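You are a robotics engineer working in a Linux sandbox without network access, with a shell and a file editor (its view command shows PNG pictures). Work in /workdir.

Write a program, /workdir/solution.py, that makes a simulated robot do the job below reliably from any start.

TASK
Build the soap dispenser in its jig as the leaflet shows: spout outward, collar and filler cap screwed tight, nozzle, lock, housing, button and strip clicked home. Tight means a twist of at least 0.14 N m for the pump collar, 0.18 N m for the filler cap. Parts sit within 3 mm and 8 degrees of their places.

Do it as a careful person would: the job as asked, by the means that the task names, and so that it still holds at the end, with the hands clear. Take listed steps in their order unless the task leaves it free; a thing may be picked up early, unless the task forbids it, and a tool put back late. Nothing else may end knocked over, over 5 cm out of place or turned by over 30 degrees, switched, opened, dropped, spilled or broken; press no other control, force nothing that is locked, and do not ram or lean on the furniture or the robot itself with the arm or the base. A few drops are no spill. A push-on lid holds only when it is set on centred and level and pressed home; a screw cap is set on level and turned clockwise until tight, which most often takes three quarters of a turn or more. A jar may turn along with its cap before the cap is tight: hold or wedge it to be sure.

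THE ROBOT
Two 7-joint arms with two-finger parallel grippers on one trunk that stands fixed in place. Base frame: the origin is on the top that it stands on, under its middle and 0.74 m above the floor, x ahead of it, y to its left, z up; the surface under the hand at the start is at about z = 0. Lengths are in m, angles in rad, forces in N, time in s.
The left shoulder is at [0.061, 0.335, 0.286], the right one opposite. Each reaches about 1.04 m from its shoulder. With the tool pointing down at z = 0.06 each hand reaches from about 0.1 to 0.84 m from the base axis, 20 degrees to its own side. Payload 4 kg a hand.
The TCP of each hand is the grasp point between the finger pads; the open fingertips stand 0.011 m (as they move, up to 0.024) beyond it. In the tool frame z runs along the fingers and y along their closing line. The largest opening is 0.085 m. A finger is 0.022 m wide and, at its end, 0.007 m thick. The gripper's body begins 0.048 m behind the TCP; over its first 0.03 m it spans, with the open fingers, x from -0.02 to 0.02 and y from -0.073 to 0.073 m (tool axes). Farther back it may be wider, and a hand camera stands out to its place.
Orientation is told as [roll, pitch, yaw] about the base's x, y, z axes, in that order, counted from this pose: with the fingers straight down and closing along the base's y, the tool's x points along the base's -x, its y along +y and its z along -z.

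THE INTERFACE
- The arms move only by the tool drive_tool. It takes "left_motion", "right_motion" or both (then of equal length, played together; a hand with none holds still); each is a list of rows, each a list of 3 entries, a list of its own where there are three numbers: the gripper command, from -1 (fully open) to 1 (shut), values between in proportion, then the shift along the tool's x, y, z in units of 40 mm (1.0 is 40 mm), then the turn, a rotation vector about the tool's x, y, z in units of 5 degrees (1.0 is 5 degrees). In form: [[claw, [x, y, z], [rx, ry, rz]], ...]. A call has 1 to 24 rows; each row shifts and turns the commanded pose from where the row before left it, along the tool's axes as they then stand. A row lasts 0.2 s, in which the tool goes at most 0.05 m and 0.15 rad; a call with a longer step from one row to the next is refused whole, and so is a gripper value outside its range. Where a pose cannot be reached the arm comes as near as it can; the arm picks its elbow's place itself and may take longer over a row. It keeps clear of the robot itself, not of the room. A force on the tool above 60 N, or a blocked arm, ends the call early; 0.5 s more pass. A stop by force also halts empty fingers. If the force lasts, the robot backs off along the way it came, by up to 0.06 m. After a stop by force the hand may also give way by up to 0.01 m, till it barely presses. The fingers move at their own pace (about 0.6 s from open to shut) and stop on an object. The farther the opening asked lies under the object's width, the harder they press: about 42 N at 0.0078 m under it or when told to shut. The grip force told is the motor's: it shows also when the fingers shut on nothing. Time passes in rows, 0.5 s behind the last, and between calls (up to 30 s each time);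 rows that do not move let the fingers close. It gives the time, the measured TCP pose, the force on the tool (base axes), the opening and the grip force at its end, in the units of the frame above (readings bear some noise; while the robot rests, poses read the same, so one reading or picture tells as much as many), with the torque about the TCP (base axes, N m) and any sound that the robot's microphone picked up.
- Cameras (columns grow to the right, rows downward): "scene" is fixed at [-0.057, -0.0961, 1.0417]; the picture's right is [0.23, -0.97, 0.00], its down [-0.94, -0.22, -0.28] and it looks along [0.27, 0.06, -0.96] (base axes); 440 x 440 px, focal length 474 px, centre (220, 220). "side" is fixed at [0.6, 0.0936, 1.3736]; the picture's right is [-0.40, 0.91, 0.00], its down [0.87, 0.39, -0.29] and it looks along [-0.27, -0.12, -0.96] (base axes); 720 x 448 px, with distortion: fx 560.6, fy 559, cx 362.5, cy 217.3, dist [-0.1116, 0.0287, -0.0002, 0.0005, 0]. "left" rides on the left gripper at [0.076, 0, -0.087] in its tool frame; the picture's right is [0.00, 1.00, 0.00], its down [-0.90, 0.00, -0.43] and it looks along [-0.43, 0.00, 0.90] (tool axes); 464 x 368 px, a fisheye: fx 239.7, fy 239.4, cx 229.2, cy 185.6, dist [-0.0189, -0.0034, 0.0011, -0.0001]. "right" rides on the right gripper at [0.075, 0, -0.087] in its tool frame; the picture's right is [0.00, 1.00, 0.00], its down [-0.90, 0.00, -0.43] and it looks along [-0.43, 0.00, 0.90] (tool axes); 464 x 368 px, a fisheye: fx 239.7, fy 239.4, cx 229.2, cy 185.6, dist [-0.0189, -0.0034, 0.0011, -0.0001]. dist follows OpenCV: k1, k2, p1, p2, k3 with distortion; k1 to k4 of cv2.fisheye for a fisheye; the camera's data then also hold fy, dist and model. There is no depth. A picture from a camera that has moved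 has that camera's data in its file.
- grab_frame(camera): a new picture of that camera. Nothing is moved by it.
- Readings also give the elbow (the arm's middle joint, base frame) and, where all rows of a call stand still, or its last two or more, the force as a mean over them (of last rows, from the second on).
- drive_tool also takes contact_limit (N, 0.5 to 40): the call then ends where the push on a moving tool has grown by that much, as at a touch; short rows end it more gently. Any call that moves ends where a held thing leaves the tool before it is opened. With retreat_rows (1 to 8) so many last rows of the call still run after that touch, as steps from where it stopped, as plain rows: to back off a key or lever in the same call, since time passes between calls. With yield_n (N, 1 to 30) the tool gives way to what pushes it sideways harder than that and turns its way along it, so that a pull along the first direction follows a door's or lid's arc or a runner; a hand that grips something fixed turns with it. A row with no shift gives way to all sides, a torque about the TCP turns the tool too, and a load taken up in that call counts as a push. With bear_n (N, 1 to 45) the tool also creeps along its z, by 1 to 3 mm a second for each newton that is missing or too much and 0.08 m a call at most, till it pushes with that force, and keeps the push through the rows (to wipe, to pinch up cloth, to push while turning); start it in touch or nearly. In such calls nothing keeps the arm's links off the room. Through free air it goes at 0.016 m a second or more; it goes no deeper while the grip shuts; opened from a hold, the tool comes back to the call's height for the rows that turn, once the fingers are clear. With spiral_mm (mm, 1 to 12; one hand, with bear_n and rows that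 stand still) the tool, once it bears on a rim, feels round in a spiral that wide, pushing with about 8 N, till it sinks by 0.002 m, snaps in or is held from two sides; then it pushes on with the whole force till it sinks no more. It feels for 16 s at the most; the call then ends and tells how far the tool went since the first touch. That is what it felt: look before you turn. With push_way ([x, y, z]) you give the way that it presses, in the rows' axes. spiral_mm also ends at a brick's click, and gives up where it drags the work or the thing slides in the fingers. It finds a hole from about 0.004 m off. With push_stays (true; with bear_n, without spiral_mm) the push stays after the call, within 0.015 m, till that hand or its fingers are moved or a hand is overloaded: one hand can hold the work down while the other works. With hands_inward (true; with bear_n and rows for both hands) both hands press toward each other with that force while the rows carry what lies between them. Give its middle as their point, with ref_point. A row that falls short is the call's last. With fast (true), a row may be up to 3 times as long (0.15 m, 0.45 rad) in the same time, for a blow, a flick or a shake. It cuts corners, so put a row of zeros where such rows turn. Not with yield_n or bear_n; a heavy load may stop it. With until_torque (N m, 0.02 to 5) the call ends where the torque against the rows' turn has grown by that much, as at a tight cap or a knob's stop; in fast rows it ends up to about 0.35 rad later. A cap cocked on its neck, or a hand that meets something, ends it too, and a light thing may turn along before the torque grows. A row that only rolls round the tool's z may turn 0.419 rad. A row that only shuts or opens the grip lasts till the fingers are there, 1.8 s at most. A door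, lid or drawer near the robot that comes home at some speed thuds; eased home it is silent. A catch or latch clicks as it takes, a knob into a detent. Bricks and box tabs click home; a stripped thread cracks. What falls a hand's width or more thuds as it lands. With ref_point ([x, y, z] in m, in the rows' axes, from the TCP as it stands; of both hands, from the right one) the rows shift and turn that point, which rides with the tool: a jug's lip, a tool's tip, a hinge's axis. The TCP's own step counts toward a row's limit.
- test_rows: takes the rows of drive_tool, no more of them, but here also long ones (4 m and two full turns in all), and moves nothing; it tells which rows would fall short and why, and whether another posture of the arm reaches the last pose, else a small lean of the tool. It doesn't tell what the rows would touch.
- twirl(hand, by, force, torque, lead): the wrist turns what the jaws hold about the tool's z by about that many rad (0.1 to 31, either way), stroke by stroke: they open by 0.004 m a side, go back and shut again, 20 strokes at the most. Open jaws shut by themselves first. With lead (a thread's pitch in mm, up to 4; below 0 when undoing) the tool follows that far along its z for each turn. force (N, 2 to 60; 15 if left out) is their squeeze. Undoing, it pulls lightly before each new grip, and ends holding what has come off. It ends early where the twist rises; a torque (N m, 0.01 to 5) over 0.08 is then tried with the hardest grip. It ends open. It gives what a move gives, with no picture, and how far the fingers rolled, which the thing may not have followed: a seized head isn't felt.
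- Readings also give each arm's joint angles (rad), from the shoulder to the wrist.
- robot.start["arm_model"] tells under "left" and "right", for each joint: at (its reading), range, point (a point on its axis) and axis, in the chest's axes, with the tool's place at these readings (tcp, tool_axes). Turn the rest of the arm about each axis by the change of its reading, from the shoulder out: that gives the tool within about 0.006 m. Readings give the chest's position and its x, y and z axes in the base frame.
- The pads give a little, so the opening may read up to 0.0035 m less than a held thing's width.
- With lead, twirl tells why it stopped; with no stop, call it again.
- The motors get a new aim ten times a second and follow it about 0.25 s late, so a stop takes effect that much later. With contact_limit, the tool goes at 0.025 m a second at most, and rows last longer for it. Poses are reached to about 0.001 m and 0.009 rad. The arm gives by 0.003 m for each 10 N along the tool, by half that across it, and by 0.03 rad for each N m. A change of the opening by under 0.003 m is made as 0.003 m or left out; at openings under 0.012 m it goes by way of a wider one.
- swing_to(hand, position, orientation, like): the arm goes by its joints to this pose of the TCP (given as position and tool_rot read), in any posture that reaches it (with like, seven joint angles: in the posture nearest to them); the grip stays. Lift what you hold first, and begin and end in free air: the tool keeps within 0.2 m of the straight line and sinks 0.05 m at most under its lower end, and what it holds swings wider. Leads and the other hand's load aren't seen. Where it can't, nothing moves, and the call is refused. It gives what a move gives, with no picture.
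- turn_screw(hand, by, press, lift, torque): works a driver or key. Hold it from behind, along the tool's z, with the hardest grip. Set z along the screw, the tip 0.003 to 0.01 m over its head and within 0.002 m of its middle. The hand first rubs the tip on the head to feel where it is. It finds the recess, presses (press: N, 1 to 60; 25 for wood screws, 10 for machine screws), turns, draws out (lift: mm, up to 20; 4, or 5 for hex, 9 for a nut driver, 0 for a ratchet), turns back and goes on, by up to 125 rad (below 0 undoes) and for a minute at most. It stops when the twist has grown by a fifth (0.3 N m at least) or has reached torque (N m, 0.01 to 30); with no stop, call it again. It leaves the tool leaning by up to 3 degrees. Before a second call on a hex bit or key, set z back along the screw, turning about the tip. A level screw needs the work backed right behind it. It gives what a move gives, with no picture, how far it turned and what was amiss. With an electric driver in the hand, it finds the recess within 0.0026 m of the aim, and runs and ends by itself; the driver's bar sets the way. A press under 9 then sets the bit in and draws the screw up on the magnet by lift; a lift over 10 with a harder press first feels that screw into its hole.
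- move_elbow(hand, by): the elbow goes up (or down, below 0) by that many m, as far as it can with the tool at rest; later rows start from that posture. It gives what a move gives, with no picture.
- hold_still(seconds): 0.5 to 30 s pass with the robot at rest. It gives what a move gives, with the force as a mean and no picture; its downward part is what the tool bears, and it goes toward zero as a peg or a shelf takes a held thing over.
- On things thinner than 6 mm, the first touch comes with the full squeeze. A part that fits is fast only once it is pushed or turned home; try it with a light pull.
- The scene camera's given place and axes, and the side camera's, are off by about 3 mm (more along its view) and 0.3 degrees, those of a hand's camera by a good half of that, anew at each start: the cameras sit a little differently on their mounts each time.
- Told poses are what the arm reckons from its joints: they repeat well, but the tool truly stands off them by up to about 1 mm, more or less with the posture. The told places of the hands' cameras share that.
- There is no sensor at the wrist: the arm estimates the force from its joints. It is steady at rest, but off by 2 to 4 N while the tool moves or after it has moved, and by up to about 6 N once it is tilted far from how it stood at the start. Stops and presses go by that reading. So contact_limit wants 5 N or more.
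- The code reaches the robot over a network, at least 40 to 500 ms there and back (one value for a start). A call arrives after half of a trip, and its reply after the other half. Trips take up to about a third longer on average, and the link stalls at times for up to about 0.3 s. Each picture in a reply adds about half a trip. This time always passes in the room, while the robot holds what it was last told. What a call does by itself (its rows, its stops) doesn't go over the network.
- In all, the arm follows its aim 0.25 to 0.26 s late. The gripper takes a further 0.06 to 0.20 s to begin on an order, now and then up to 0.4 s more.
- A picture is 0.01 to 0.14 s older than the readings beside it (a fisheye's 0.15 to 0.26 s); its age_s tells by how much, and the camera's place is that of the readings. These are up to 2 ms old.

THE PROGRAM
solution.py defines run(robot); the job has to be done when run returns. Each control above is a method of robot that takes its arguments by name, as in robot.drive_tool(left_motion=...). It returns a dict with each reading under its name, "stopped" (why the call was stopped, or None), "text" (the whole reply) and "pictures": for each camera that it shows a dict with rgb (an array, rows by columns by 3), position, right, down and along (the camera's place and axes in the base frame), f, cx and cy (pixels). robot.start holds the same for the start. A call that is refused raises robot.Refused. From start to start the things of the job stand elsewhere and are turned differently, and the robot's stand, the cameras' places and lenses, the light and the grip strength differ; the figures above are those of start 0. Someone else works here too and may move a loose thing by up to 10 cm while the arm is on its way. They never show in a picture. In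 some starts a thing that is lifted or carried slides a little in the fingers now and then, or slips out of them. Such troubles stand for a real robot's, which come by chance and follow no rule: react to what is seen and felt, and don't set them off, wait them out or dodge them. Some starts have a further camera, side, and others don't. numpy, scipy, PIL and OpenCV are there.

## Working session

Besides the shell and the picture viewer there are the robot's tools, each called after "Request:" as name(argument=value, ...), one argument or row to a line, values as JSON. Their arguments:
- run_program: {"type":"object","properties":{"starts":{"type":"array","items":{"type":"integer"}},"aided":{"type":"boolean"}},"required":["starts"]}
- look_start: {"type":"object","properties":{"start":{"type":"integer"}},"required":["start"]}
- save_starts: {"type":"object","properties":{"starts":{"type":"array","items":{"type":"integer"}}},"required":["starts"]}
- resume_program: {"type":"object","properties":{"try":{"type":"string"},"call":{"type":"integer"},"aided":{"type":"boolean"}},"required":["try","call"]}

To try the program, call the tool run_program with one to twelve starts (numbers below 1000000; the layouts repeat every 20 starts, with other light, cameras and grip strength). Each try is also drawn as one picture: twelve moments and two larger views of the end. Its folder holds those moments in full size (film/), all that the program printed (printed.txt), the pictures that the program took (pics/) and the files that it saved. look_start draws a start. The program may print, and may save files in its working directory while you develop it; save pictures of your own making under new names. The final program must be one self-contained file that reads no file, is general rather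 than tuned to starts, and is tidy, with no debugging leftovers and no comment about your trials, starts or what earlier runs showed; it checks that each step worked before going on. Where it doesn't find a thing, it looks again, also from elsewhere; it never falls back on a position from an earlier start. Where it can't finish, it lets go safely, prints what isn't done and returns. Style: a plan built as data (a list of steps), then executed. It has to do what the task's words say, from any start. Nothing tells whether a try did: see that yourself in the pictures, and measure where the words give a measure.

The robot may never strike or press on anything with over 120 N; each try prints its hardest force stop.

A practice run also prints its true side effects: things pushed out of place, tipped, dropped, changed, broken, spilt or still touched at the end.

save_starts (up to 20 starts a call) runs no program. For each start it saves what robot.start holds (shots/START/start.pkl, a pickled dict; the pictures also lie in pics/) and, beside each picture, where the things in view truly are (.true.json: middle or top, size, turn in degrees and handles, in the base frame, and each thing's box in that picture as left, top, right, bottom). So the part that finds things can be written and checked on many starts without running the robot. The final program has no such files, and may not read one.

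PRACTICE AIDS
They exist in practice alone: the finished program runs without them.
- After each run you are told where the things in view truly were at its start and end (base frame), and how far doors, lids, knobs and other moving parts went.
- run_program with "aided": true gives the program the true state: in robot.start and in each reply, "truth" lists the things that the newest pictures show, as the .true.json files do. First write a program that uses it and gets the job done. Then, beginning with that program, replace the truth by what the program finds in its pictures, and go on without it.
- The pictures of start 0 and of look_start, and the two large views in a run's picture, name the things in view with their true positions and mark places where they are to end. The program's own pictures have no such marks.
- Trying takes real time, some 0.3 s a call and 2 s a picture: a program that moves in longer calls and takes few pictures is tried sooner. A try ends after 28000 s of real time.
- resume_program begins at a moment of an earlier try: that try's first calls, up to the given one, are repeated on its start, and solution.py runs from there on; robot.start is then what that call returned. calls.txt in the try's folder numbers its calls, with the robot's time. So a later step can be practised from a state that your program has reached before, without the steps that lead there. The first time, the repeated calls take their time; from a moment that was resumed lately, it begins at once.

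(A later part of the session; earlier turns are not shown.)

Request:
run_program(
  starts=[1,2,3,4,7,10,11,12,13,15,17,18],
  aided=true,
)

```text
start 1: the program ran to its end; ended at 2592 s after 1338 calls; force stops 0; side effects: none; picture: runs/026_start1/film.png
truly, at the start (base frame, m): pump body middle [0.266, 0.341, 0.02], turned -52.0 degrees; check valve middle [0.257, -0.079, 0.011], turned 90.0 degrees; pump spring middle [0.308, 0.055, 0.011], turned -13.0 degrees; blue piston middle [0.29, 0.27, 0.02], turned 24.0 degrees; tank seal middle [0.515, -0.363, 0.005], turned -66.0 degrees; soap tank middle [0.485, -0.258, 0.028], turned 171.0 degrees; filler sieve middle [0.342, -0.227, 0.011], turned -23.0 degrees; pump collar middle [0.519, 0.023, 0.007], turned -77.0 degrees; soap nozzle middle [0.323, 0.318, 0.006], turned 168.0 degrees; lock barrel middle [0.279, -0.187, 0.009], turned -111.0 degrees; pump housing middle [0.498, 0.236, 0.024], turned -99.0 degrees; push button middle [0.546, 0.106, 0.008], turned -172.0 degrees; filler cap middle [0.276, -0.017, 0.009], turned 2.0 degrees; front strip middle [0.526, -0.082, 0.006], turned 133.0 degrees; back plate middle [0.416, -0.02, 0.024], turned -90.0 degrees; leaflet middle [0.691, 0.007, 0.133], turned -92.0 degrees
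truly, at the end (base frame, m): pump body middle [0.415, 0.051, 0.034], turned -90.0 degrees; check valve middle [0.415, 0.05, 0.029], turned 87.0 degrees; pump spring middle [0.416, 0.05, 0.033], turned -17.0 degrees; blue piston middle [0.416, 0.05, 0.063], turned 19.0 degrees; tank seal middle [0.416, -0.009, 0.019], turned -79.0 degrees; soap tank middle [0.416, -0.052, 0.052], turned -90.0 degrees; filler sieve middle [0.416, -0.093, 0.077], turned -20.0 degrees; pump collar middle [0.415, 0.051, 0.05], turned -77.0 degrees; soap nozzle middle [0.415, 0.099, 0.027], turned -89.0 degrees; lock barrel middle [0.416, -0.132, 0.03], turned -56.0 degrees; pump housing middle [0.416, 0.051, 0.038], turned -90.0 degrees; push button middle [0.416, 0.05, 0.08], turned -172.0 degrees; filler cap middle [0.416, -0.093, 0.081], turned 169.0 degrees; front strip middle [0.416, -0.029, 0.07], turned 90.0 degrees; pressure gauge middle [0.446, -0.46, 0.026], turned -92.0 degrees; hose tail middle [0.346, -0.435, 0.02], turned -90.0 degrees
tank seal: INJECTED
lock barrel: INJECTED
pump spring: it seems to have shifted in the fingers
pump spring: INJECTED
pump spring: it seems to have shifted in the fingers
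soap tank: it seems to have shifted in the fingers
front strip: it seems to have shifted in the fingers
front strip: INJECTED
The dispenser is built.

start 2: the program ran to its end; ended at 3266 s after 1134 calls; force stops 0; side effects: none; picture: runs/026_start2/film.png
truly, at the start (base frame, m): pump body middle [0.094, 0.029, 0.02], turned -169.0 degrees; check valve middle [0.167, 0.164, 0.011], turned 108.0 degrees; pump spring middle [0.367, 0.208, 0.011], turned -35.0 degrees; blue piston middle [0.237, -0.165, 0.02], turned -79.0 degrees; tank seal middle [0.437, -0.21, 0.005], turned 117.0 degrees; soap tank middle [0.211, 0.02, 0.028], turned 39.0 degrees; filler sieve middle [0.173, -0.207, 0.011], turned 175.0 degrees; pump collar middle [0.19, 0.266, 0.007], turned 28.0 degrees; soap nozzle middle [0.211, 0.173, 0.006], turned 52.0 degrees; lock barrel middle [0.477, 0.011, 0.009], turned -55.0 degrees; pump housing middle [0.547, 0.26, 0.024], turned -55.0 degrees; push button middle [0.408, 0.339, 0.008], turned 80.0 degrees; filler cap middle [0.47, -0.101, 0.009], turned -88.0 degrees; front strip middle [0.403, -0.288, 0.006], turned -135.0 degrees; leaflet middle [0.64, -0.02, 0.133], turned -90.0 degrees; pressure gauge middle [0.396, -0.46, 0.026], turned -90.0 degrees
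truly, at the end (base frame, m): pump body middle [0.094, 0.029, 0.02], turned -169.0 degrees; check valve middle [0.167, 0.164, 0.011], turned 108.0 degrees; pump spring middle [0.367, 0.208, 0.011], turned -35.0 degrees; blue piston middle [0.237, -0.165, 0.02], turned -79.0 degrees; tank seal middle [0.366, -0.009, 0.019], turned 120.0 degrees; soap tank middle [0.211, 0.02, 0.028], turned 39.0 degrees; filler sieve middle [0.173, -0.207, 0.011], turned 175.0 degrees; pump collar middle [0.19, 0.266, 0.007], turned 28.0 degrees; soap nozzle middle [0.406, 0.283, 0.006], turned 88.0 degrees; lock barrel middle [0.366, -0.132, 0.031], turned -43.0 degrees; pump housing middle [0.547, 0.26, 0.024], turned -55.0 degrees; push button middle [0.25, -0.06, 0.008], turned 102.0 degrees; filler cap middle [0.47, -0.101, 0.009], turned -88.0 degrees; front strip middle [0.403, -0.288, 0.006], turned -135.0 degrees; pressure gauge middle [0.396, -0.46, 0.026], turned -90.0 degrees
lock barrel: INJECTED
soap nozzle: INJECTED
soap nozzle: it could not be made ready
soap nozzle: INJECTED
soap nozzle: the fingers did not close on it as expected
soap nozzle: it could not be made ready
soap nozzle: the fingers cannot get at it
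soap nozzle: the fingers cannot get at it
soap nozzle: the fingers cannot get at it
Not done: soap nozzle, pump body, check valve, pump spring, blue piston, pump collar, pump housing, push button, soap tank, front strip, filler sieve, filler cap

start 3: the program ran to its end; ended at 3488 s after 1336 calls; force stops 0; side effects: none; picture: runs/026_start3/film.png
truly, at the start (base frame, m): pump body middle [0.273, 0.165, 0.02], turned -104.0 degrees; check valve middle [0.44, -0.106, 0.011], turned 67.0 degrees; pump spring middle [0.454, 0.125, 0.011], turned -45.0 degrees; blue piston middle [0.51, -0.103, 0.02], turned 27.0 degrees; tank seal middle [0.155, -0.24, 0.005], turned -44.0 degrees; soap tank middle [0.288, -0.34, 0.028], turned 55.0 degrees; filler sieve middle [0.188, -0.184, 0.011], turned 19.0 degrees; pump collar middle [0.278, 0.242, 0.007], turned 80.0 degrees; soap nozzle middle [0.497, 0.178, 0.006], turned -120.0 degrees; lock barrel middle [0.493, -0.193, 0.009], turned 156.0 degrees; pump housing middle [0.351, 0.164, 0.024], turned 70.0 degrees; push button middle [0.144, 0.252, 0.008], turned 91.0 degrees; filler cap middle [0.155, -0.077, 0.009], turned -167.0 degrees; front strip middle [0.398, -0.421, 0.006], turned -149.0 degrees; leaflet middle [0.643, -0.095, 0.133], turned -91.0 degrees; pressure gauge middle [0.396, -0.51, 0.026], turned -90.0 degrees
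truly, at the end (base frame, m): pump body middle [0.273, 0.165, 0.02], turned -104.0 degrees; check valve middle [0.44, -0.106, 0.011], turned 67.0 degrees; pump spring middle [0.454, 0.125, 0.011], turned -45.0 degrees; blue piston middle [0.51, -0.103, 0.02], turned 27.0 degrees; tank seal middle [0.365, -0.056, 0.023], turned 6.0 degrees; soap tank middle [0.288, -0.34, 0.028], turned 55.0 degrees; filler sieve middle [0.188, -0.184, 0.011], turned 19.0 degrees; pump collar middle [0.251, -0.094, 0.016], turned 107.0 degrees; soap nozzle middle [0.152, 0.054, 0.006], turned -14.0 degrees; lock barrel middle [0.366, -0.182, 0.031], turned 111.0 degrees; pump housing middle [0.351, 0.164, 0.024], turned 70.0 degrees; push button middle [0.144, 0.252, 0.008], turned 91.0 degrees; filler cap middle [0.155, -0.077, 0.009], turned -167.0 degrees; front strip middle [0.398, -0.421, 0.006], turned -149.0 degrees; pressure gauge middle [0.396, -0.51, 0.026], turned -90.0 degrees
lock barrel: INJECTED
lock barrel: the fingers did not close on it as expected
soap nozzle: INJECTED
soap nozzle: it could not be made ready
soap nozzle: the fingers did not close on it as expected
soap nozzle: the fingers did not close on it as expected
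soap nozzle: the fingers did not close on it as expected
soap nozzle: the fingers did not close on it as expected
soap nozzle: INJECTED
soap nozzle: the fingers cannot get at it
Not done: soap nozzle, pump body, check valve, pump spring, blue piston, pump collar, pump housing, push button, soap tank, front strip, filler sieve, filler cap

start 4: the program ran to its end; ended at 2798 s after 1131 calls; force stops 0; side effects: none; picture: runs/026_start4/film.png
truly, at the start (base frame, m): pump body middle [0.47, 0.311, 0.02], turned -128.0 degrees; check valve middle [0.365, 0.298, 0.011], turned -87.0 degrees; pump spring middle [0.501, 0.006, 0.011], turned -75.0 degrees; blue piston middle [0.229, 0.384, 0.02], turned 109.0 degrees; tank seal middle [0.154, 0.012, 0.005], turned -84.0 degrees; soap tank middle [0.241, 0.033, 0.028], turned 104.0 degrees; filler sieve middle [0.307, -0.139, 0.011], turned 93.0 degrees; pump collar middle [0.334, 0.348, 0.007], turned 93.0 degrees; soap nozzle middle [0.543, 0.277, 0.006], turned 45.0 degrees; lock barrel middle [0.372, -0.131, 0.009], turned -116.0 degrees; pump housing middle [0.547, 0.153, 0.024], turned 24.0 degrees; push button middle [0.173, 0.289, 0.008], turned 87.0 degrees; filler cap middle [0.276, 0.167, 0.009], turned -107.0 degrees; front strip middle [0.539, -0.183, 0.006], turned 11.0 degrees; back plate middle [0.416, 0.08, 0.024], turned -90.0 degrees; leaflet middle [0.699, 0.063, 0.133], turned -89.0 degrees
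truly, at the end (base frame, m): pump body middle [0.416, 0.149, 0.034], turned -90.0 degrees; check valve middle [0.416, 0.149, 0.029], turned -90.0 degrees; pump spring middle [0.417, 0.149, 0.033], turned -77.0 degrees; blue piston middle [0.301, 0.239, 0.007], turned 99.0 degrees; tank seal middle [0.416, 0.09, 0.019], turned -127.0 degrees; soap tank middle [0.241, 0.033, 0.028], turned 104.0 degrees; filler sieve middle [0.307, -0.139, 0.011], turned 93.0 degrees; pump collar middle [0.334, 0.348, 0.007], turned 93.0 degrees; soap nozzle middle [0.416, 0.198, 0.027], turned -91.0 degrees; lock barrel middle [0.417, -0.033, 0.03], turned 5.0 degrees; pump housing middle [0.547, 0.153, 0.024], turned 24.0 degrees; push button middle [0.173, 0.289, 0.008], turned 87.0 degrees; filler cap middle [0.29, 0.14, 0.009], turned -152.0 degrees; front strip middle [0.539, -0.183, 0.006], turned 11.0 degrees; pressure gauge middle [0.446, -0.36, 0.026], turned -90.0 degrees; hose tail middle [0.346, -0.393, 0.02], turned -90.0 degrees
lock barrel: the fingers did not close on it as expected
soap nozzle: INJECTED
soap nozzle: INJECTED
soap nozzle: the fingers cannot get at it
soap nozzle: the fingers cannot get at it
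soap nozzle: the fingers cannot get at it
soap nozzle: the fingers cannot get at it
soap nozzle: the fingers cannot get at it
blue piston: INJECTED
blue piston: the fingers cannot get at it
blue piston: the fingers cannot get at it
blue piston: the fingers cannot get at it
blue piston: the fingers cannot get at it
blue piston: the fingers cannot get at it
blue piston: the fingers cannot get at it
blue piston: the fingers cannot get at it
Not done: blue piston, pump collar, pump housing, push button, soap tank, front strip, filler sieve, filler cap

start 7: the program ran to its end; ended at 1239 s after 463 calls; force stops 0; side effects: none; picture: runs/026_start7/film.png
truly, at the start (base frame, m): pump body middle [0.366, 0.23, 0.02], turned -120.0 degrees; check valve middle [0.339, 0.086, 0.011], turned 73.0 degrees; pump spring middle [0.457, 0.282, 0.011], turned 167.0 degrees; blue piston middle [0.538, 0.184, 0.02], turned -126.0 degrees; tank seal middle [0.528, -0.162, 0.005], turned 149.0 degrees; soap tank middle [0.484, -0.286, 0.028], turned -1.0 degrees; filler sieve middle [0.259, -0.267, 0.011], turned -64.0 degrees; pump collar middle [0.512, 0.271, 0.007], turned 120.0 degrees; soap nozzle middle [0.254, 0.187, 0.006], turned -22.0 degrees; lock barrel middle [0.547, 0.028, 0.009], turned -62.0 degrees; pump housing middle [0.342, 0.305, 0.024], turned 81.0 degrees; push button middle [0.534, 0.34, 0.008], turned 31.0 degrees; filler cap middle [0.242, -0.106, 0.009], turned -89.0 degrees; front strip middle [0.286, -0.195, 0.006], turned 70.0 degrees; pressure gauge middle [0.446, -0.41, 0.026], turned -90.0 degrees; back plate middle [0.416, 0.03, 0.024], turned -90.0 degrees
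truly, at the end (base frame, m): pump body middle [0.251, 0.091, 0.02], turned -121.0 degrees; check valve middle [0.339, 0.086, 0.011], turned 73.0 degrees; pump spring middle [0.457, 0.282, 0.011], turned 167.0 degrees; blue piston middle [0.538, 0.184, 0.02], turned -126.0 degrees; tank seal middle [0.416, 0.039, 0.019], turned 150.0 degrees; soap tank middle [0.484, -0.286, 0.028], turned -1.0 degrees; filler sieve middle [0.259, -0.267, 0.011], turned -64.0 degrees; pump collar middle [0.512, 0.271, 0.007], turned 120.0 degrees; soap nozzle middle [0.536, 0.072, 0.006], turned -150.0 degrees; lock barrel middle [0.416, -0.084, 0.03], turned -88.0 degrees; pump housing middle [0.342, 0.305, 0.024], turned 81.0 degrees; push button middle [0.534, 0.34, 0.008], turned 31.0 degrees; filler cap middle [0.242, -0.106, 0.009], turned -89.0 degrees; front strip middle [0.286, -0.195, 0.006], turned 70.0 degrees; pressure gauge middle [0.446, -0.41, 0.026], turned -90.0 degrees; hose tail middle [0.346, -0.385, 0.02], turned -90.0 degrees
soap nozzle: INJECTED
soap nozzle: INJECTED
soap nozzle: the fingers cannot get at it
soap nozzle: the fingers cannot get at it
soap nozzle: the fingers cannot get at it
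soap nozzle: the fingers cannot get at it
soap nozzle: the fingers cannot get at it
soap nozzle: the fingers cannot get at it
Not done: soap nozzle, pump body, check valve, pump spring, blue piston, pump collar, pump housing, push button, soap tank, front strip, filler sieve, filler cap

start 10: the program ran to its end; ended at 2990 s after 1349 calls; force stops 0; side effects: none; picture: runs/026_start10/film.png
truly, at the start (base frame, m): pump body middle [0.396, 0.254, 0.02], turned -6.0 degrees; check valve middle [0.279, 0.013, 0.011], turned 70.0 degrees; pump spring middle [0.491, 0.351, 0.011], turned -69.0 degrees; blue piston middle [0.49, 0.275, 0.02], turned -79.0 degrees; tank seal middle [0.345, -0.18, 0.005], turned 68.0 degrees; soap tank middle [0.463, -0.29, 0.028], turned -18.0 degrees; filler sieve middle [0.35, -0.01, 0.011], turned 11.0 degrees; pump collar middle [0.318, 0.333, 0.007], turned 102.0 degrees; soap nozzle middle [0.197, 0.199, 0.006], turned -174.0 degrees; lock barrel middle [0.289, 0.149, 0.009], turned 95.0 degrees; pump housing middle [0.526, 0.042, 0.024], turned -176.0 degrees; push button middle [0.435, 0.408, 0.008], turned -38.0 degrees; filler cap middle [0.192, 0.003, 0.009], turned -140.0 degrees; front strip middle [0.53, -0.112, 0.006], turned -103.0 degrees; back plate middle [0.416, 0.03, 0.024], turned -90.0 degrees; leaflet middle [0.669, 0.096, 0.133], turned -90.0 degrees
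truly, at the end (base frame, m): pump body middle [0.415, 0.101, 0.034], turned 0.0 degrees; check valve middle [0.415, 0.101, 0.029], turned 73.0 degrees; pump spring middle [0.415, 0.1, 0.033], turned -71.0 degrees; blue piston middle [0.415, 0.1, 0.063], turned -127.0 degrees; tank seal middle [0.416, 0.041, 0.019], turned 156.0 degrees; soap tank middle [0.416, -0.002, 0.052], turned -90.0 degrees; filler sieve middle [0.416, -0.043, 0.077], turned 91.0 degrees; pump collar middle [0.415, 0.101, 0.05], turned 102.0 degrees; soap nozzle middle [0.415, 0.149, 0.027], turned -90.0 degrees; lock barrel middle [0.416, -0.083, 0.03], turned 1.0 degrees; pump housing middle [0.416, 0.101, 0.038], turned -180.0 degrees; push button middle [0.415, 0.1, 0.08], turned -43.0 degrees; filler cap middle [0.416, -0.043, 0.081], turned 28.0 degrees; front strip middle [0.415, 0.021, 0.07], turned -90.0 degrees; pressure gauge middle [0.446, -0.41, 0.026], turned -90.0 degrees; hose tail middle [0.346, -0.385, 0.02], turned -90.0 degrees
tank seal: INJECTED
tank seal: it slipped in the fingers
blue piston: INJECTED
blue piston: the fingers cannot get at it
blue piston: the fingers cannot get at it
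blue piston: the fingers cannot get at it
blue piston: the fingers cannot get at it
blue piston: the fingers cannot get at it
blue piston: the fingers cannot get at it
pump housing: INJECTED
push button: INJECTED
front strip: it seems to have shifted in the fingers
front strip: it seems to have shifted in the fingers
filler sieve: INJECTED
The dispenser is built.

start 11: the program ran to its end; ended at 1442 s after 475 calls; force stops 0; side effects: none; picture: runs/026_start11/film.png
truly, at the start (base frame, m): pump body middle [0.276, 0.229, 0.02], turned -58.0 degrees; check valve middle [0.551, -0.072, 0.011], turned -115.0 degrees; pump spring middle [0.238, 0.084, 0.011], turned 165.0 degrees; blue piston middle [0.183, 0.016, 0.02], turned 23.0 degrees; tank seal middle [0.548, 0.058, 0.005], turned 8.0 degrees; soap tank middle [0.105, -0.188, 0.028], turned -7.0 degrees; filler sieve middle [0.449, -0.265, 0.011], turned -11.0 degrees; pump collar middle [0.265, 0.16, 0.007], turned 37.0 degrees; soap nozzle middle [0.18, 0.279, 0.006], turned -46.0 degrees; lock barrel middle [0.419, -0.212, 0.009], turned 8.0 degrees; pump housing middle [0.467, 0.347, 0.024], turned 27.0 degrees; push button middle [0.307, 0.318, 0.008], turned -83.0 degrees; filler cap middle [0.63, -0.218, 0.009], turned -17.0 degrees; front strip middle [0.378, -0.286, 0.006], turned -3.0 degrees; leaflet middle [0.683, 0.032, 0.133], turned -91.0 degrees; back plate middle [0.416, -0.02, 0.024], turned -90.0 degrees
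truly, at the end (base frame, m): pump body middle [0.276, 0.229, 0.02], turned -58.0 degrees; check valve middle [0.551, -0.072, 0.011], turned -115.0 degrees; pump spring middle [0.238, 0.084, 0.011], turned 165.0 degrees; blue piston middle [0.183, 0.016, 0.02], turned 23.0 degrees; tank seal middle [0.416, -0.009, 0.019], turned 10.0 degrees; soap tank middle [0.105, -0.188, 0.028], turned -7.0 degrees; filler sieve middle [0.449, -0.265, 0.011], turned -11.0 degrees; pump collar middle [0.289, 0.039, 0.007], turned 37.0 degrees; soap nozzle middle [0.317, 0.128, 0.006], turned -7.0 degrees; lock barrel middle [0.417, -0.133, 0.031], turned -29.0 degrees; pump housing middle [0.467, 0.347, 0.024], turned 27.0 degrees; push button middle [0.307, 0.318, 0.008], turned -83.0 degrees; filler cap middle [0.63, -0.218, 0.009], turned -17.0 degrees; front strip middle [0.378, -0.286, 0.006], turned -3.0 degrees; pressure gauge middle [0.446, -0.46, 0.026], turned -90.0 degrees; hose tail middle [0.346, -0.435, 0.02], turned -90.0 degrees
lock barrel: it slipped in the fingers
soap nozzle: it slipped in the fingers
soap nozzle: the fingers cannot get at it
soap nozzle: the fingers cannot get at it
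soap nozzle: the fingers cannot get at it
soap nozzle: the fingers cannot get at it
soap nozzle: the fingers cannot get at it
soap nozzle: the fingers cannot get at it
soap nozzle: the fingers cannot get at it
Not done: soap nozzle, pump body, check valve, pump spring, blue piston, pump collar, pump housing, push button, soap tank, front strip, filler sieve, filler cap

start 12: the program ran to its end; ended at 1929 s after 965 calls; force stops 0; side effects: none; picture: runs/026_start12/film.png
truly, at the start (base frame, m): pump body middle [0.269, 0.223, 0.02], turned 151.0 degrees; check valve middle [0.469, 0.233, 0.011], turned -11.0 degrees; pump spring middle [0.27, 0.076, 0.011], turned 114.0 degrees; blue piston middle [0.459, 0.156, 0.02], turned -76.0 degrees; tank seal middle [0.175, 0.165, 0.005], turned 164.0 degrees; soap tank middle [0.13, 0.049, 0.028], turned 8.0 degrees; filler sieve middle [0.345, -0.214, 0.011], turned -92.0 degrees; pump collar middle [0.351, 0.355, 0.007], turned -72.0 degrees; soap nozzle middle [0.3, 0.362, 0.006], turned -174.0 degrees; lock barrel middle [0.492, -0.151, 0.009], turned 35.0 degrees; pump housing middle [0.432, 0.443, 0.024], turned 73.0 degrees; push button middle [0.205, 0.412, 0.008], turned -92.0 degrees; filler cap middle [0.177, 0.304, 0.009], turned -143.0 degrees; front strip middle [0.123, -0.113, 0.006], turned 106.0 degrees; leaflet middle [0.631, 0.15, 0.133], turned -89.0 degrees; back plate middle [0.366, 0.13, 0.024], turned -90.0 degrees
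truly, at the end (base frame, m): pump body middle [0.365, 0.199, 0.034], turned -180.0 degrees; check valve middle [0.365, 0.199, 0.029], turned -11.0 degrees; pump spring middle [0.365, 0.199, 0.033], turned 119.0 degrees; blue piston middle [0.366, 0.199, 0.063], turned -78.0 degrees; tank seal middle [0.366, 0.14, 0.019], turned 161.0 degrees; soap tank middle [0.366, 0.097, 0.052], turned -90.0 degrees; filler sieve middle [0.366, 0.056, 0.077], turned -87.0 degrees; pump collar middle [0.365, 0.199, 0.05], turned -72.0 degrees; soap nozzle middle [0.365, 0.248, 0.027], turned -90.0 degrees; lock barrel middle [0.366, 0.017, 0.03], turned -138.0 degrees; pump housing middle [0.366, 0.2, 0.038], turned 90.0 degrees; push button middle [0.366, 0.199, 0.08], turned -122.0 degrees; filler cap middle [0.366, 0.056, 0.081], turned -23.0 degrees; front strip middle [0.365, 0.119, 0.07], turned 90.0 degrees; pressure gauge middle [0.396, -0.31, 0.026], turned -90.0 degrees; leaflet middle [0.64, -0.59, 0.133], turned -90.0 degrees
lock barrel: INJECTED
The dispenser is built.

start 13: the program ran to its end; ended at 1367 s after 581 calls; force stops 0; side effects: none; picture: runs/026_start13/film.png
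truly, at the start (base frame, m): pump body middle [0.239, 0.164, 0.02], turned 34.0 degrees; check valve middle [0.137, 0.164, 0.011], turned 49.0 degrees; pump spring middle [0.337, -0.104, 0.011], turned -84.0 degrees; blue piston middle [0.513, 0.172, 0.02], turned 167.0 degrees; tank seal middle [0.297, 0.019, 0.005], turned -69.0 degrees; soap tank middle [0.54, -0.042, 0.028], turned 90.0 degrees; filler sieve middle [0.262, 0.072, 0.011], turned 43.0 degrees; pump collar middle [0.3, 0.139, 0.007], turned 167.0 degrees; soap nozzle middle [0.388, 0.274, 0.006], turned -26.0 degrees; lock barrel middle [0.349, 0.019, 0.009], turned 80.0 degrees; pump housing middle [0.329, 0.376, 0.024], turned 116.0 degrees; push button middle [0.167, 0.337, 0.008], turned -77.0 degrees; filler cap middle [0.569, -0.19, 0.009], turned 84.0 degrees; front strip middle [0.169, -0.046, 0.006], turned -75.0 degrees; back plate middle [0.416, 0.08, 0.024], turned -90.0 degrees; leaflet middle [0.688, 0.099, 0.133], turned -90.0 degrees
truly, at the end (base frame, m): pump body middle [0.239, 0.164, 0.02], turned 34.0 degrees; check valve middle [0.137, 0.164, 0.011], turned 49.0 degrees; pump spring middle [0.337, -0.104, 0.011], turned -84.0 degrees; blue piston middle [0.513, 0.172, 0.02], turned 167.0 degrees; tank seal middle [0.417, 0.09, 0.019], turned -68.0 degrees; soap tank middle [0.54, -0.042, 0.028], turned 90.0 degrees; filler sieve middle [0.262, 0.072, 0.011], turned 43.0 degrees; pump collar middle [0.3, 0.139, 0.007], turned 167.0 degrees; soap nozzle middle [0.529, 0.258, 0.006], turned 149.0 degrees; lock barrel middle [0.417, -0.034, 0.03], turned 85.0 degrees; pump housing middle [0.329, 0.376, 0.024], turned 116.0 degrees; push button middle [0.167, 0.337,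 0.008], turned -77.0 degrees; filler cap middle [0.569, -0.19, 0.009], turned 84.0 degrees; front strip middle [0.169, -0.046, 0.006], turned -75.0 degrees; pressure gauge middle [0.446, -0.36, 0.026], turned -90.0 degrees; hose tail middle [0.346, -0.393, 0.02], turned -90.0 degrees
lock barrel: the fingers cannot get at it
lock barrel: INJECTED
soap nozzle: it slipped in the fingers
soap nozzle: the fingers cannot get at it
soap nozzle: the fingers cannot get at it
soap nozzle: the fingers cannot get at it
soap nozzle: the fingers cannot get at it
soap nozzle: the fingers cannot get at it
soap nozzle: the fingers cannot get at it
soap nozzle: the fingers cannot get at it
Not done: soap nozzle, pump body, check valve, pump spring, blue piston, pump collar, pump housing, push button, soap tank, front strip, filler sieve, filler cap

start 15: the program ran to its end; ended at 3100 s after 1454 calls; force stops 0; side effects: none; picture: runs/026_start15/film.png
truly, at the start (base frame, m): pump body middle [0.481, 0.056, 0.02], turned 55.0 degrees; check valve middle [0.397, 0.283, 0.011], turned 143.0 degrees; pump spring middle [0.256, 0.274, 0.011], turned -100.0 degrees; blue piston middle [0.459, 0.184, 0.02], turned -61.0 degrees; tank seal middle [0.289, -0.164, 0.005], turned 153.0 degrees; soap tank middle [0.454, -0.137, 0.028], turned 101.0 degrees; filler sieve middle [0.154, -0.128, 0.011], turned 60.0 degrees; pump collar middle [0.494, 0.247, 0.007], turned -160.0 degrees; soap nozzle middle [0.316, 0.293, 0.006], turned -121.0 degrees; lock barrel middle [0.191, -0.206, 0.009], turned -140.0 degrees; pump housing middle [0.154, -0.006, 0.024], turned -117.0 degrees; push button middle [0.317, 0.48, 0.008], turned -59.0 degrees; filler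 cap middle [0.552, -0.262, 0.009], turned -52.0 degrees; front strip middle [0.283, -0.099, 0.006], turned -4.0 degrees; leaflet middle [0.643, 0.059, 0.133], turned -90.0 degrees; back plate middle [0.366, 0.08, 0.024], turned -90.0 degrees
truly, at the end (base frame, m): pump body middle [0.365, 0.151, 0.034], turned 91.0 degrees; check valve middle [0.366, 0.15, 0.029], turned 149.0 degrees; pump spring middle [0.366, 0.15, 0.033], turned -52.0 degrees; blue piston middle [0.365, 0.15, 0.063], turned -61.0 degrees; tank seal middle [0.366, 0.091, 0.019], turned 131.0 degrees; soap tank middle [0.366, 0.048, 0.052], turned -90.0 degrees; filler sieve middle [0.366, 0.007, 0.077], turned 64.0 degrees; pump collar middle [0.365, 0.151, 0.05], turned 170.0 degrees; soap nozzle middle [0.365, 0.199, 0.027], turned -91.0 degrees; lock barrel middle [0.366, -0.032, 0.03], turned -121.0 degrees; pump housing middle [0.366, 0.151, 0.038], turned -90.0 degrees; push button middle [0.365, 0.15, 0.08], turned -56.0 degrees; filler cap middle [0.366, 0.007, 0.081], turned 111.0 degrees; front strip middle [0.366, 0.071, 0.07], turned -90.0 degrees; pressure gauge middle [0.396, -0.36, 0.026], turned -90.0 degrees; leaflet middle [0.64, -0.64, 0.133], turned -90.0 degrees
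tank seal: INJECTED
tank seal: it is not in its seat
soap nozzle: the left arm was stopped: stopped in row 4 (left hand): the arm was blocked (upper arm on something outside); the commanded pose is now the measured one
soap nozzle: the left arm was stopped: stopped in row 4 (left hand): the arm was blocked (upper arm on something outside); the commanded pose is now the measured one
soap nozzle: INJECTED
pump spring: INJECTED
pump spring: it slipped in the fingers
pump spring: it slipped in the fingers
pump collar: INJECTED
push button: INJECTED
filler sieve: INJECTED
The dispenser is built.

start 17: the program ran to its end; ended at 1828 s after 954 calls; force stops 0; side effects: none; picture: runs/026_start17/film.png
truly, at the start (base frame, m): pump body middle [0.514, 0.116, 0.02], turned -7.0 degrees; check valve middle [0.37, 0.472, 0.011], turned 94.0 degrees; pump spring middle [0.538, 0.032, 0.011], turned 162.0 degrees; blue piston middle [0.479, 0.329, 0.02], turned 38.0 degrees; tank seal middle [0.304, 0.057, 0.005], turned 12.0 degrees; soap tank middle [0.321, -0.168, 0.028], turned -106.0 degrees; filler sieve middle [0.194, -0.088, 0.011], turned -91.0 degrees; pump collar middle [0.274, 0.354, 0.007], turned 90.0 degrees; soap nozzle middle [0.596, 0.379, 0.006], turned -179.0 degrees; lock barrel middle [0.524, -0.141, 0.009], turned 39.0 degrees; pump housing middle [0.293, 0.214, 0.024], turned -29.0 degrees; push button middle [0.315, 0.418, 0.008], turned 165.0 degrees; filler cap middle [0.448, -0.26, 0.009], turned -117.0 degrees; front strip middle [0.526, -0.051, 0.006], turned 81.0 degrees; back plate middle [0.416, 0.08, 0.024], turned -90.0 degrees; pressure gauge middle [0.446, -0.36, 0.026], turned -90.0 degrees
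truly, at the end (base frame, m): pump body middle [0.415, 0.15, 0.034], turned 0.0 degrees; check valve middle [0.416, 0.15, 0.029], turned 121.0 degrees; pump spring middle [0.415, 0.15, 0.033], turned 160.0 degrees; blue piston middle [0.415, 0.15, 0.063], turned 34.0 degrees; tank seal middle [0.416, 0.091, 0.019], turned 15.0 degrees; soap tank middle [0.416, 0.047, 0.052], turned -90.0 degrees; filler sieve middle [0.416, 0.006, 0.077], turned -90.0 degrees; pump collar middle [0.415, 0.15, 0.05], turned 90.0 degrees; soap nozzle middle [0.416, 0.199, 0.027], turned -92.0 degrees; lock barrel middle [0.416, -0.033, 0.03], turned 57.0 degrees; pump housing middle [0.416, 0.15, 0.038], turned 0.0 degrees; push button middle [0.415, 0.15, 0.08], turned 169.0 degrees; filler cap middle [0.416, 0.006, 0.081], turned 48.0 degrees; front strip middle [0.416, 0.07, 0.07], turned 90.0 degrees; pressure gauge middle [0.446, -0.36, 0.026], turned -90.0 degrees; hose tail middle [0.346, -0.393, 0.02], turned -90.0 degrees
lock barrel: INJECTED
check valve: INJECTED
pump housing: INJECTED
push button: INJECTED
filler sieve: INJECTED
The dispenser is built.

start 18: the program ran to its end; ended at 1387 s after 605 calls; force stops 0; side effects: none; picture: runs/026_start18/film.png
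truly, at the start (base frame, m): pump body middle [0.306, 0.286, 0.02], turned -110.0 degrees; check valve middle [0.481, -0.001, 0.011], turned 130.0 degrees; pump spring middle [0.354, 0.336, 0.011], turned -2.0 degrees; blue piston middle [0.462, 0.203, 0.02], turned 175.0 degrees; tank seal middle [0.153, -0.068, 0.005], turned -175.0 degrees; soap tank middle [0.487, -0.277, 0.028], turned -101.0 degrees; filler sieve middle [0.483, 0.098, 0.011], turned -90.0 degrees; pump collar middle [0.253, 0.215, 0.007], turned 91.0 degrees; soap nozzle middle [0.395, 0.231, 0.006], turned -176.0 degrees; lock barrel middle [0.258, -0.067, 0.009], turned -112.0 degrees; pump housing middle [0.494, 0.34, 0.024], turned -171.0 degrees; push button middle [0.19, -0.009, 0.008], turned 147.0 degrees; filler cap middle [0.174, -0.221, 0.009], turned -47.0 degrees; front strip middle [0.484, -0.133, 0.006], turned -34.0 degrees; back plate middle [0.366, 0.03, 0.024], turned -90.0 degrees; leaflet middle [0.642, 0.058, 0.133], turned -89.0 degrees
truly, at the end (base frame, m): pump body middle [0.366, 0.099, 0.034], turned -90.0 degrees; check valve middle [0.451, -0.012, 0.006], turned 100.0 degrees; pump spring middle [0.354, 0.336, 0.011], turned -2.0 degrees; blue piston middle [0.462, 0.203, 0.02], turned 175.0 degrees; tank seal middle [0.365, 0.04, 0.019], turned -177.0 degrees; soap tank middle [0.487, -0.277, 0.028], turned -101.0 degrees; filler sieve middle [0.483, 0.098, 0.011], turned -90.0 degrees; pump collar middle [0.253, 0.215, 0.007], turned 91.0 degrees; soap nozzle middle [0.366, 0.148, 0.027], turned -90.0 degrees; lock barrel middle [0.366, -0.083, 0.03], turned -8.0 degrees; pump housing middle [0.494, 0.34, 0.024], turned -171.0 degrees; push button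 middle [0.19, -0.009, 0.008], turned 147.0 degrees; filler cap middle [0.174, -0.221, 0.009], turned -47.0 degrees; front strip middle [0.484, -0.133, 0.006], turned -34.0 degrees; pressure gauge middle [0.396, -0.41, 0.026], turned -90.0 degrees
lock barrel: INJECTED
soap nozzle: INJECTED
pump body: it seems to have shifted in the fingers
check valve: INJECTED
check valve: the fingers cannot get at it
check valve: the fingers cannot get at it
check valve: the fingers cannot get at it
check valve: the fingers cannot get at it
check valve: the fingers cannot get at it
check valve: the fingers cannot get at it
check valve: the fingers cannot get at it
Not done: check valve, pump spring, blue piston, pump collar, pump housing, push button, soap tank, front strip, filler sieve, filler cap
```

```bash
cd /workdir; ls; wc -l src/*; cat build.sh; cat dev/inject.py; cat dev/lg.sh; ls runs | tail -20
```

```text
__pycache__
build.sh
dev
pics
runs
shots
solution.py
src
start0
   117 src/a_geometry.py
   154 src/b_arm.py
   124 src/c_drive.py
   147 src/d_shapes.py
   216 src/e_camera.py
    87 src/f_parts.py
    57 src/g_bench.py
   356 src/h_find.py
   180 src/i_move.py
   185 src/j_grip.py
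   234 src/k_scout.py
   252 src/l_work.py
    30 src/m_plan.py
  2139 total
#!/bin/bash
# dev build: with logs;  "final": without
cd /workdir
if [ "$1" = final ]; then cat src/*.py | grep -vE "^\s*(log\(|trace = \[\]|trace\.append)" > solution.py
else cat src/*.py dev/hooks.py $@ > solution.py; fi
python3 -m py_compile solution.py && wc -l solution.py

# dev only: drops a carried part now and then
INJ = {'rng': None, 'p': 0.25, 'count': {}}
_proceed = Mover.proceed
def proceed(self, arm, goal):
    if INJ['rng'] is None:
        s = self.rig.robot.start
        INJ['rng'] = np.random.default_rng(int(abs(s["left_position"][0] * 1e6 + s["right_position"][1] * 1e7)) + SEED)
    rng = INJ['rng']
    if arm.load and not getattr(arm.load, 'judged', 0):
        arm.load.judged = 1
        name = arm.load.part.name
        if rng.random() < INJ['p'] and INJ['count'].get(name, 0) < 1:
            route = Traveller.of(arm).route(self.room(arm.hand), goal, swung=True)
            if route:
                path = route.up + route.across[:max(2, min(14, int(len(route.across) * rng.uniform(0.1, 0.9))))]
                if len(path) > 2 and arm.in_reach(path):
                    INJ['count'][name] = 1
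                    arm.go(*path[:-2], step=0.049)
                    rows = arm.rows(path[-2:-1], 0.03); arm.aim = path[-2]
                    arm.claw = float(1 - 2 * (arm.load.width + 0.005) / FULL_OPENING)
                    arm.drive(rows + arm.rows(path[-1:], 0.03), path[-1])
                    arm.jaws(0.0)
                    t = next((t for t in self.rig.readings.get('truth', []) if t['name'] == name), None)
                    log('INJECT', name, arm.aim.p, t and (np.round((t['centre'] - self.bench.board.p) * 1000), t['tilt']))
                    raise Slipped("INJECTED")
    return _proceed(self, arm, goal)
Mover.proceed = proceed
SEED = 0
#!/bin/bash
# lg.sh run from to : log lines between call numbers, travel lines shortened
awk -F/ -v a=$2 -v b=$3 '$1>=a && $1<=b' /workdir/runs/$1/log.txt | sed -E 's/( \| )?hardest press of base.*stops so far: [0-9]+//' | grep -vE '> [a-z_]+ *$' | sed -E 's/  +/ /g; s/\[ /[/g' | { if [ -z "$4" ]; then sed -E 's/(travel .*\] -?[0-9.]+) \[.*/\1/'; else cat; fi; } | cut -c1-${W:-230}
023_start5
023_start57
023_start6
023_start8
023_start9
024_start0
024_start9
025_start0
026_start1
026_start10
026_start11
026_start12
026_start13
026_start15
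026_start17
026_start18
026_start2
026_start3
026_start4
026_start7
```

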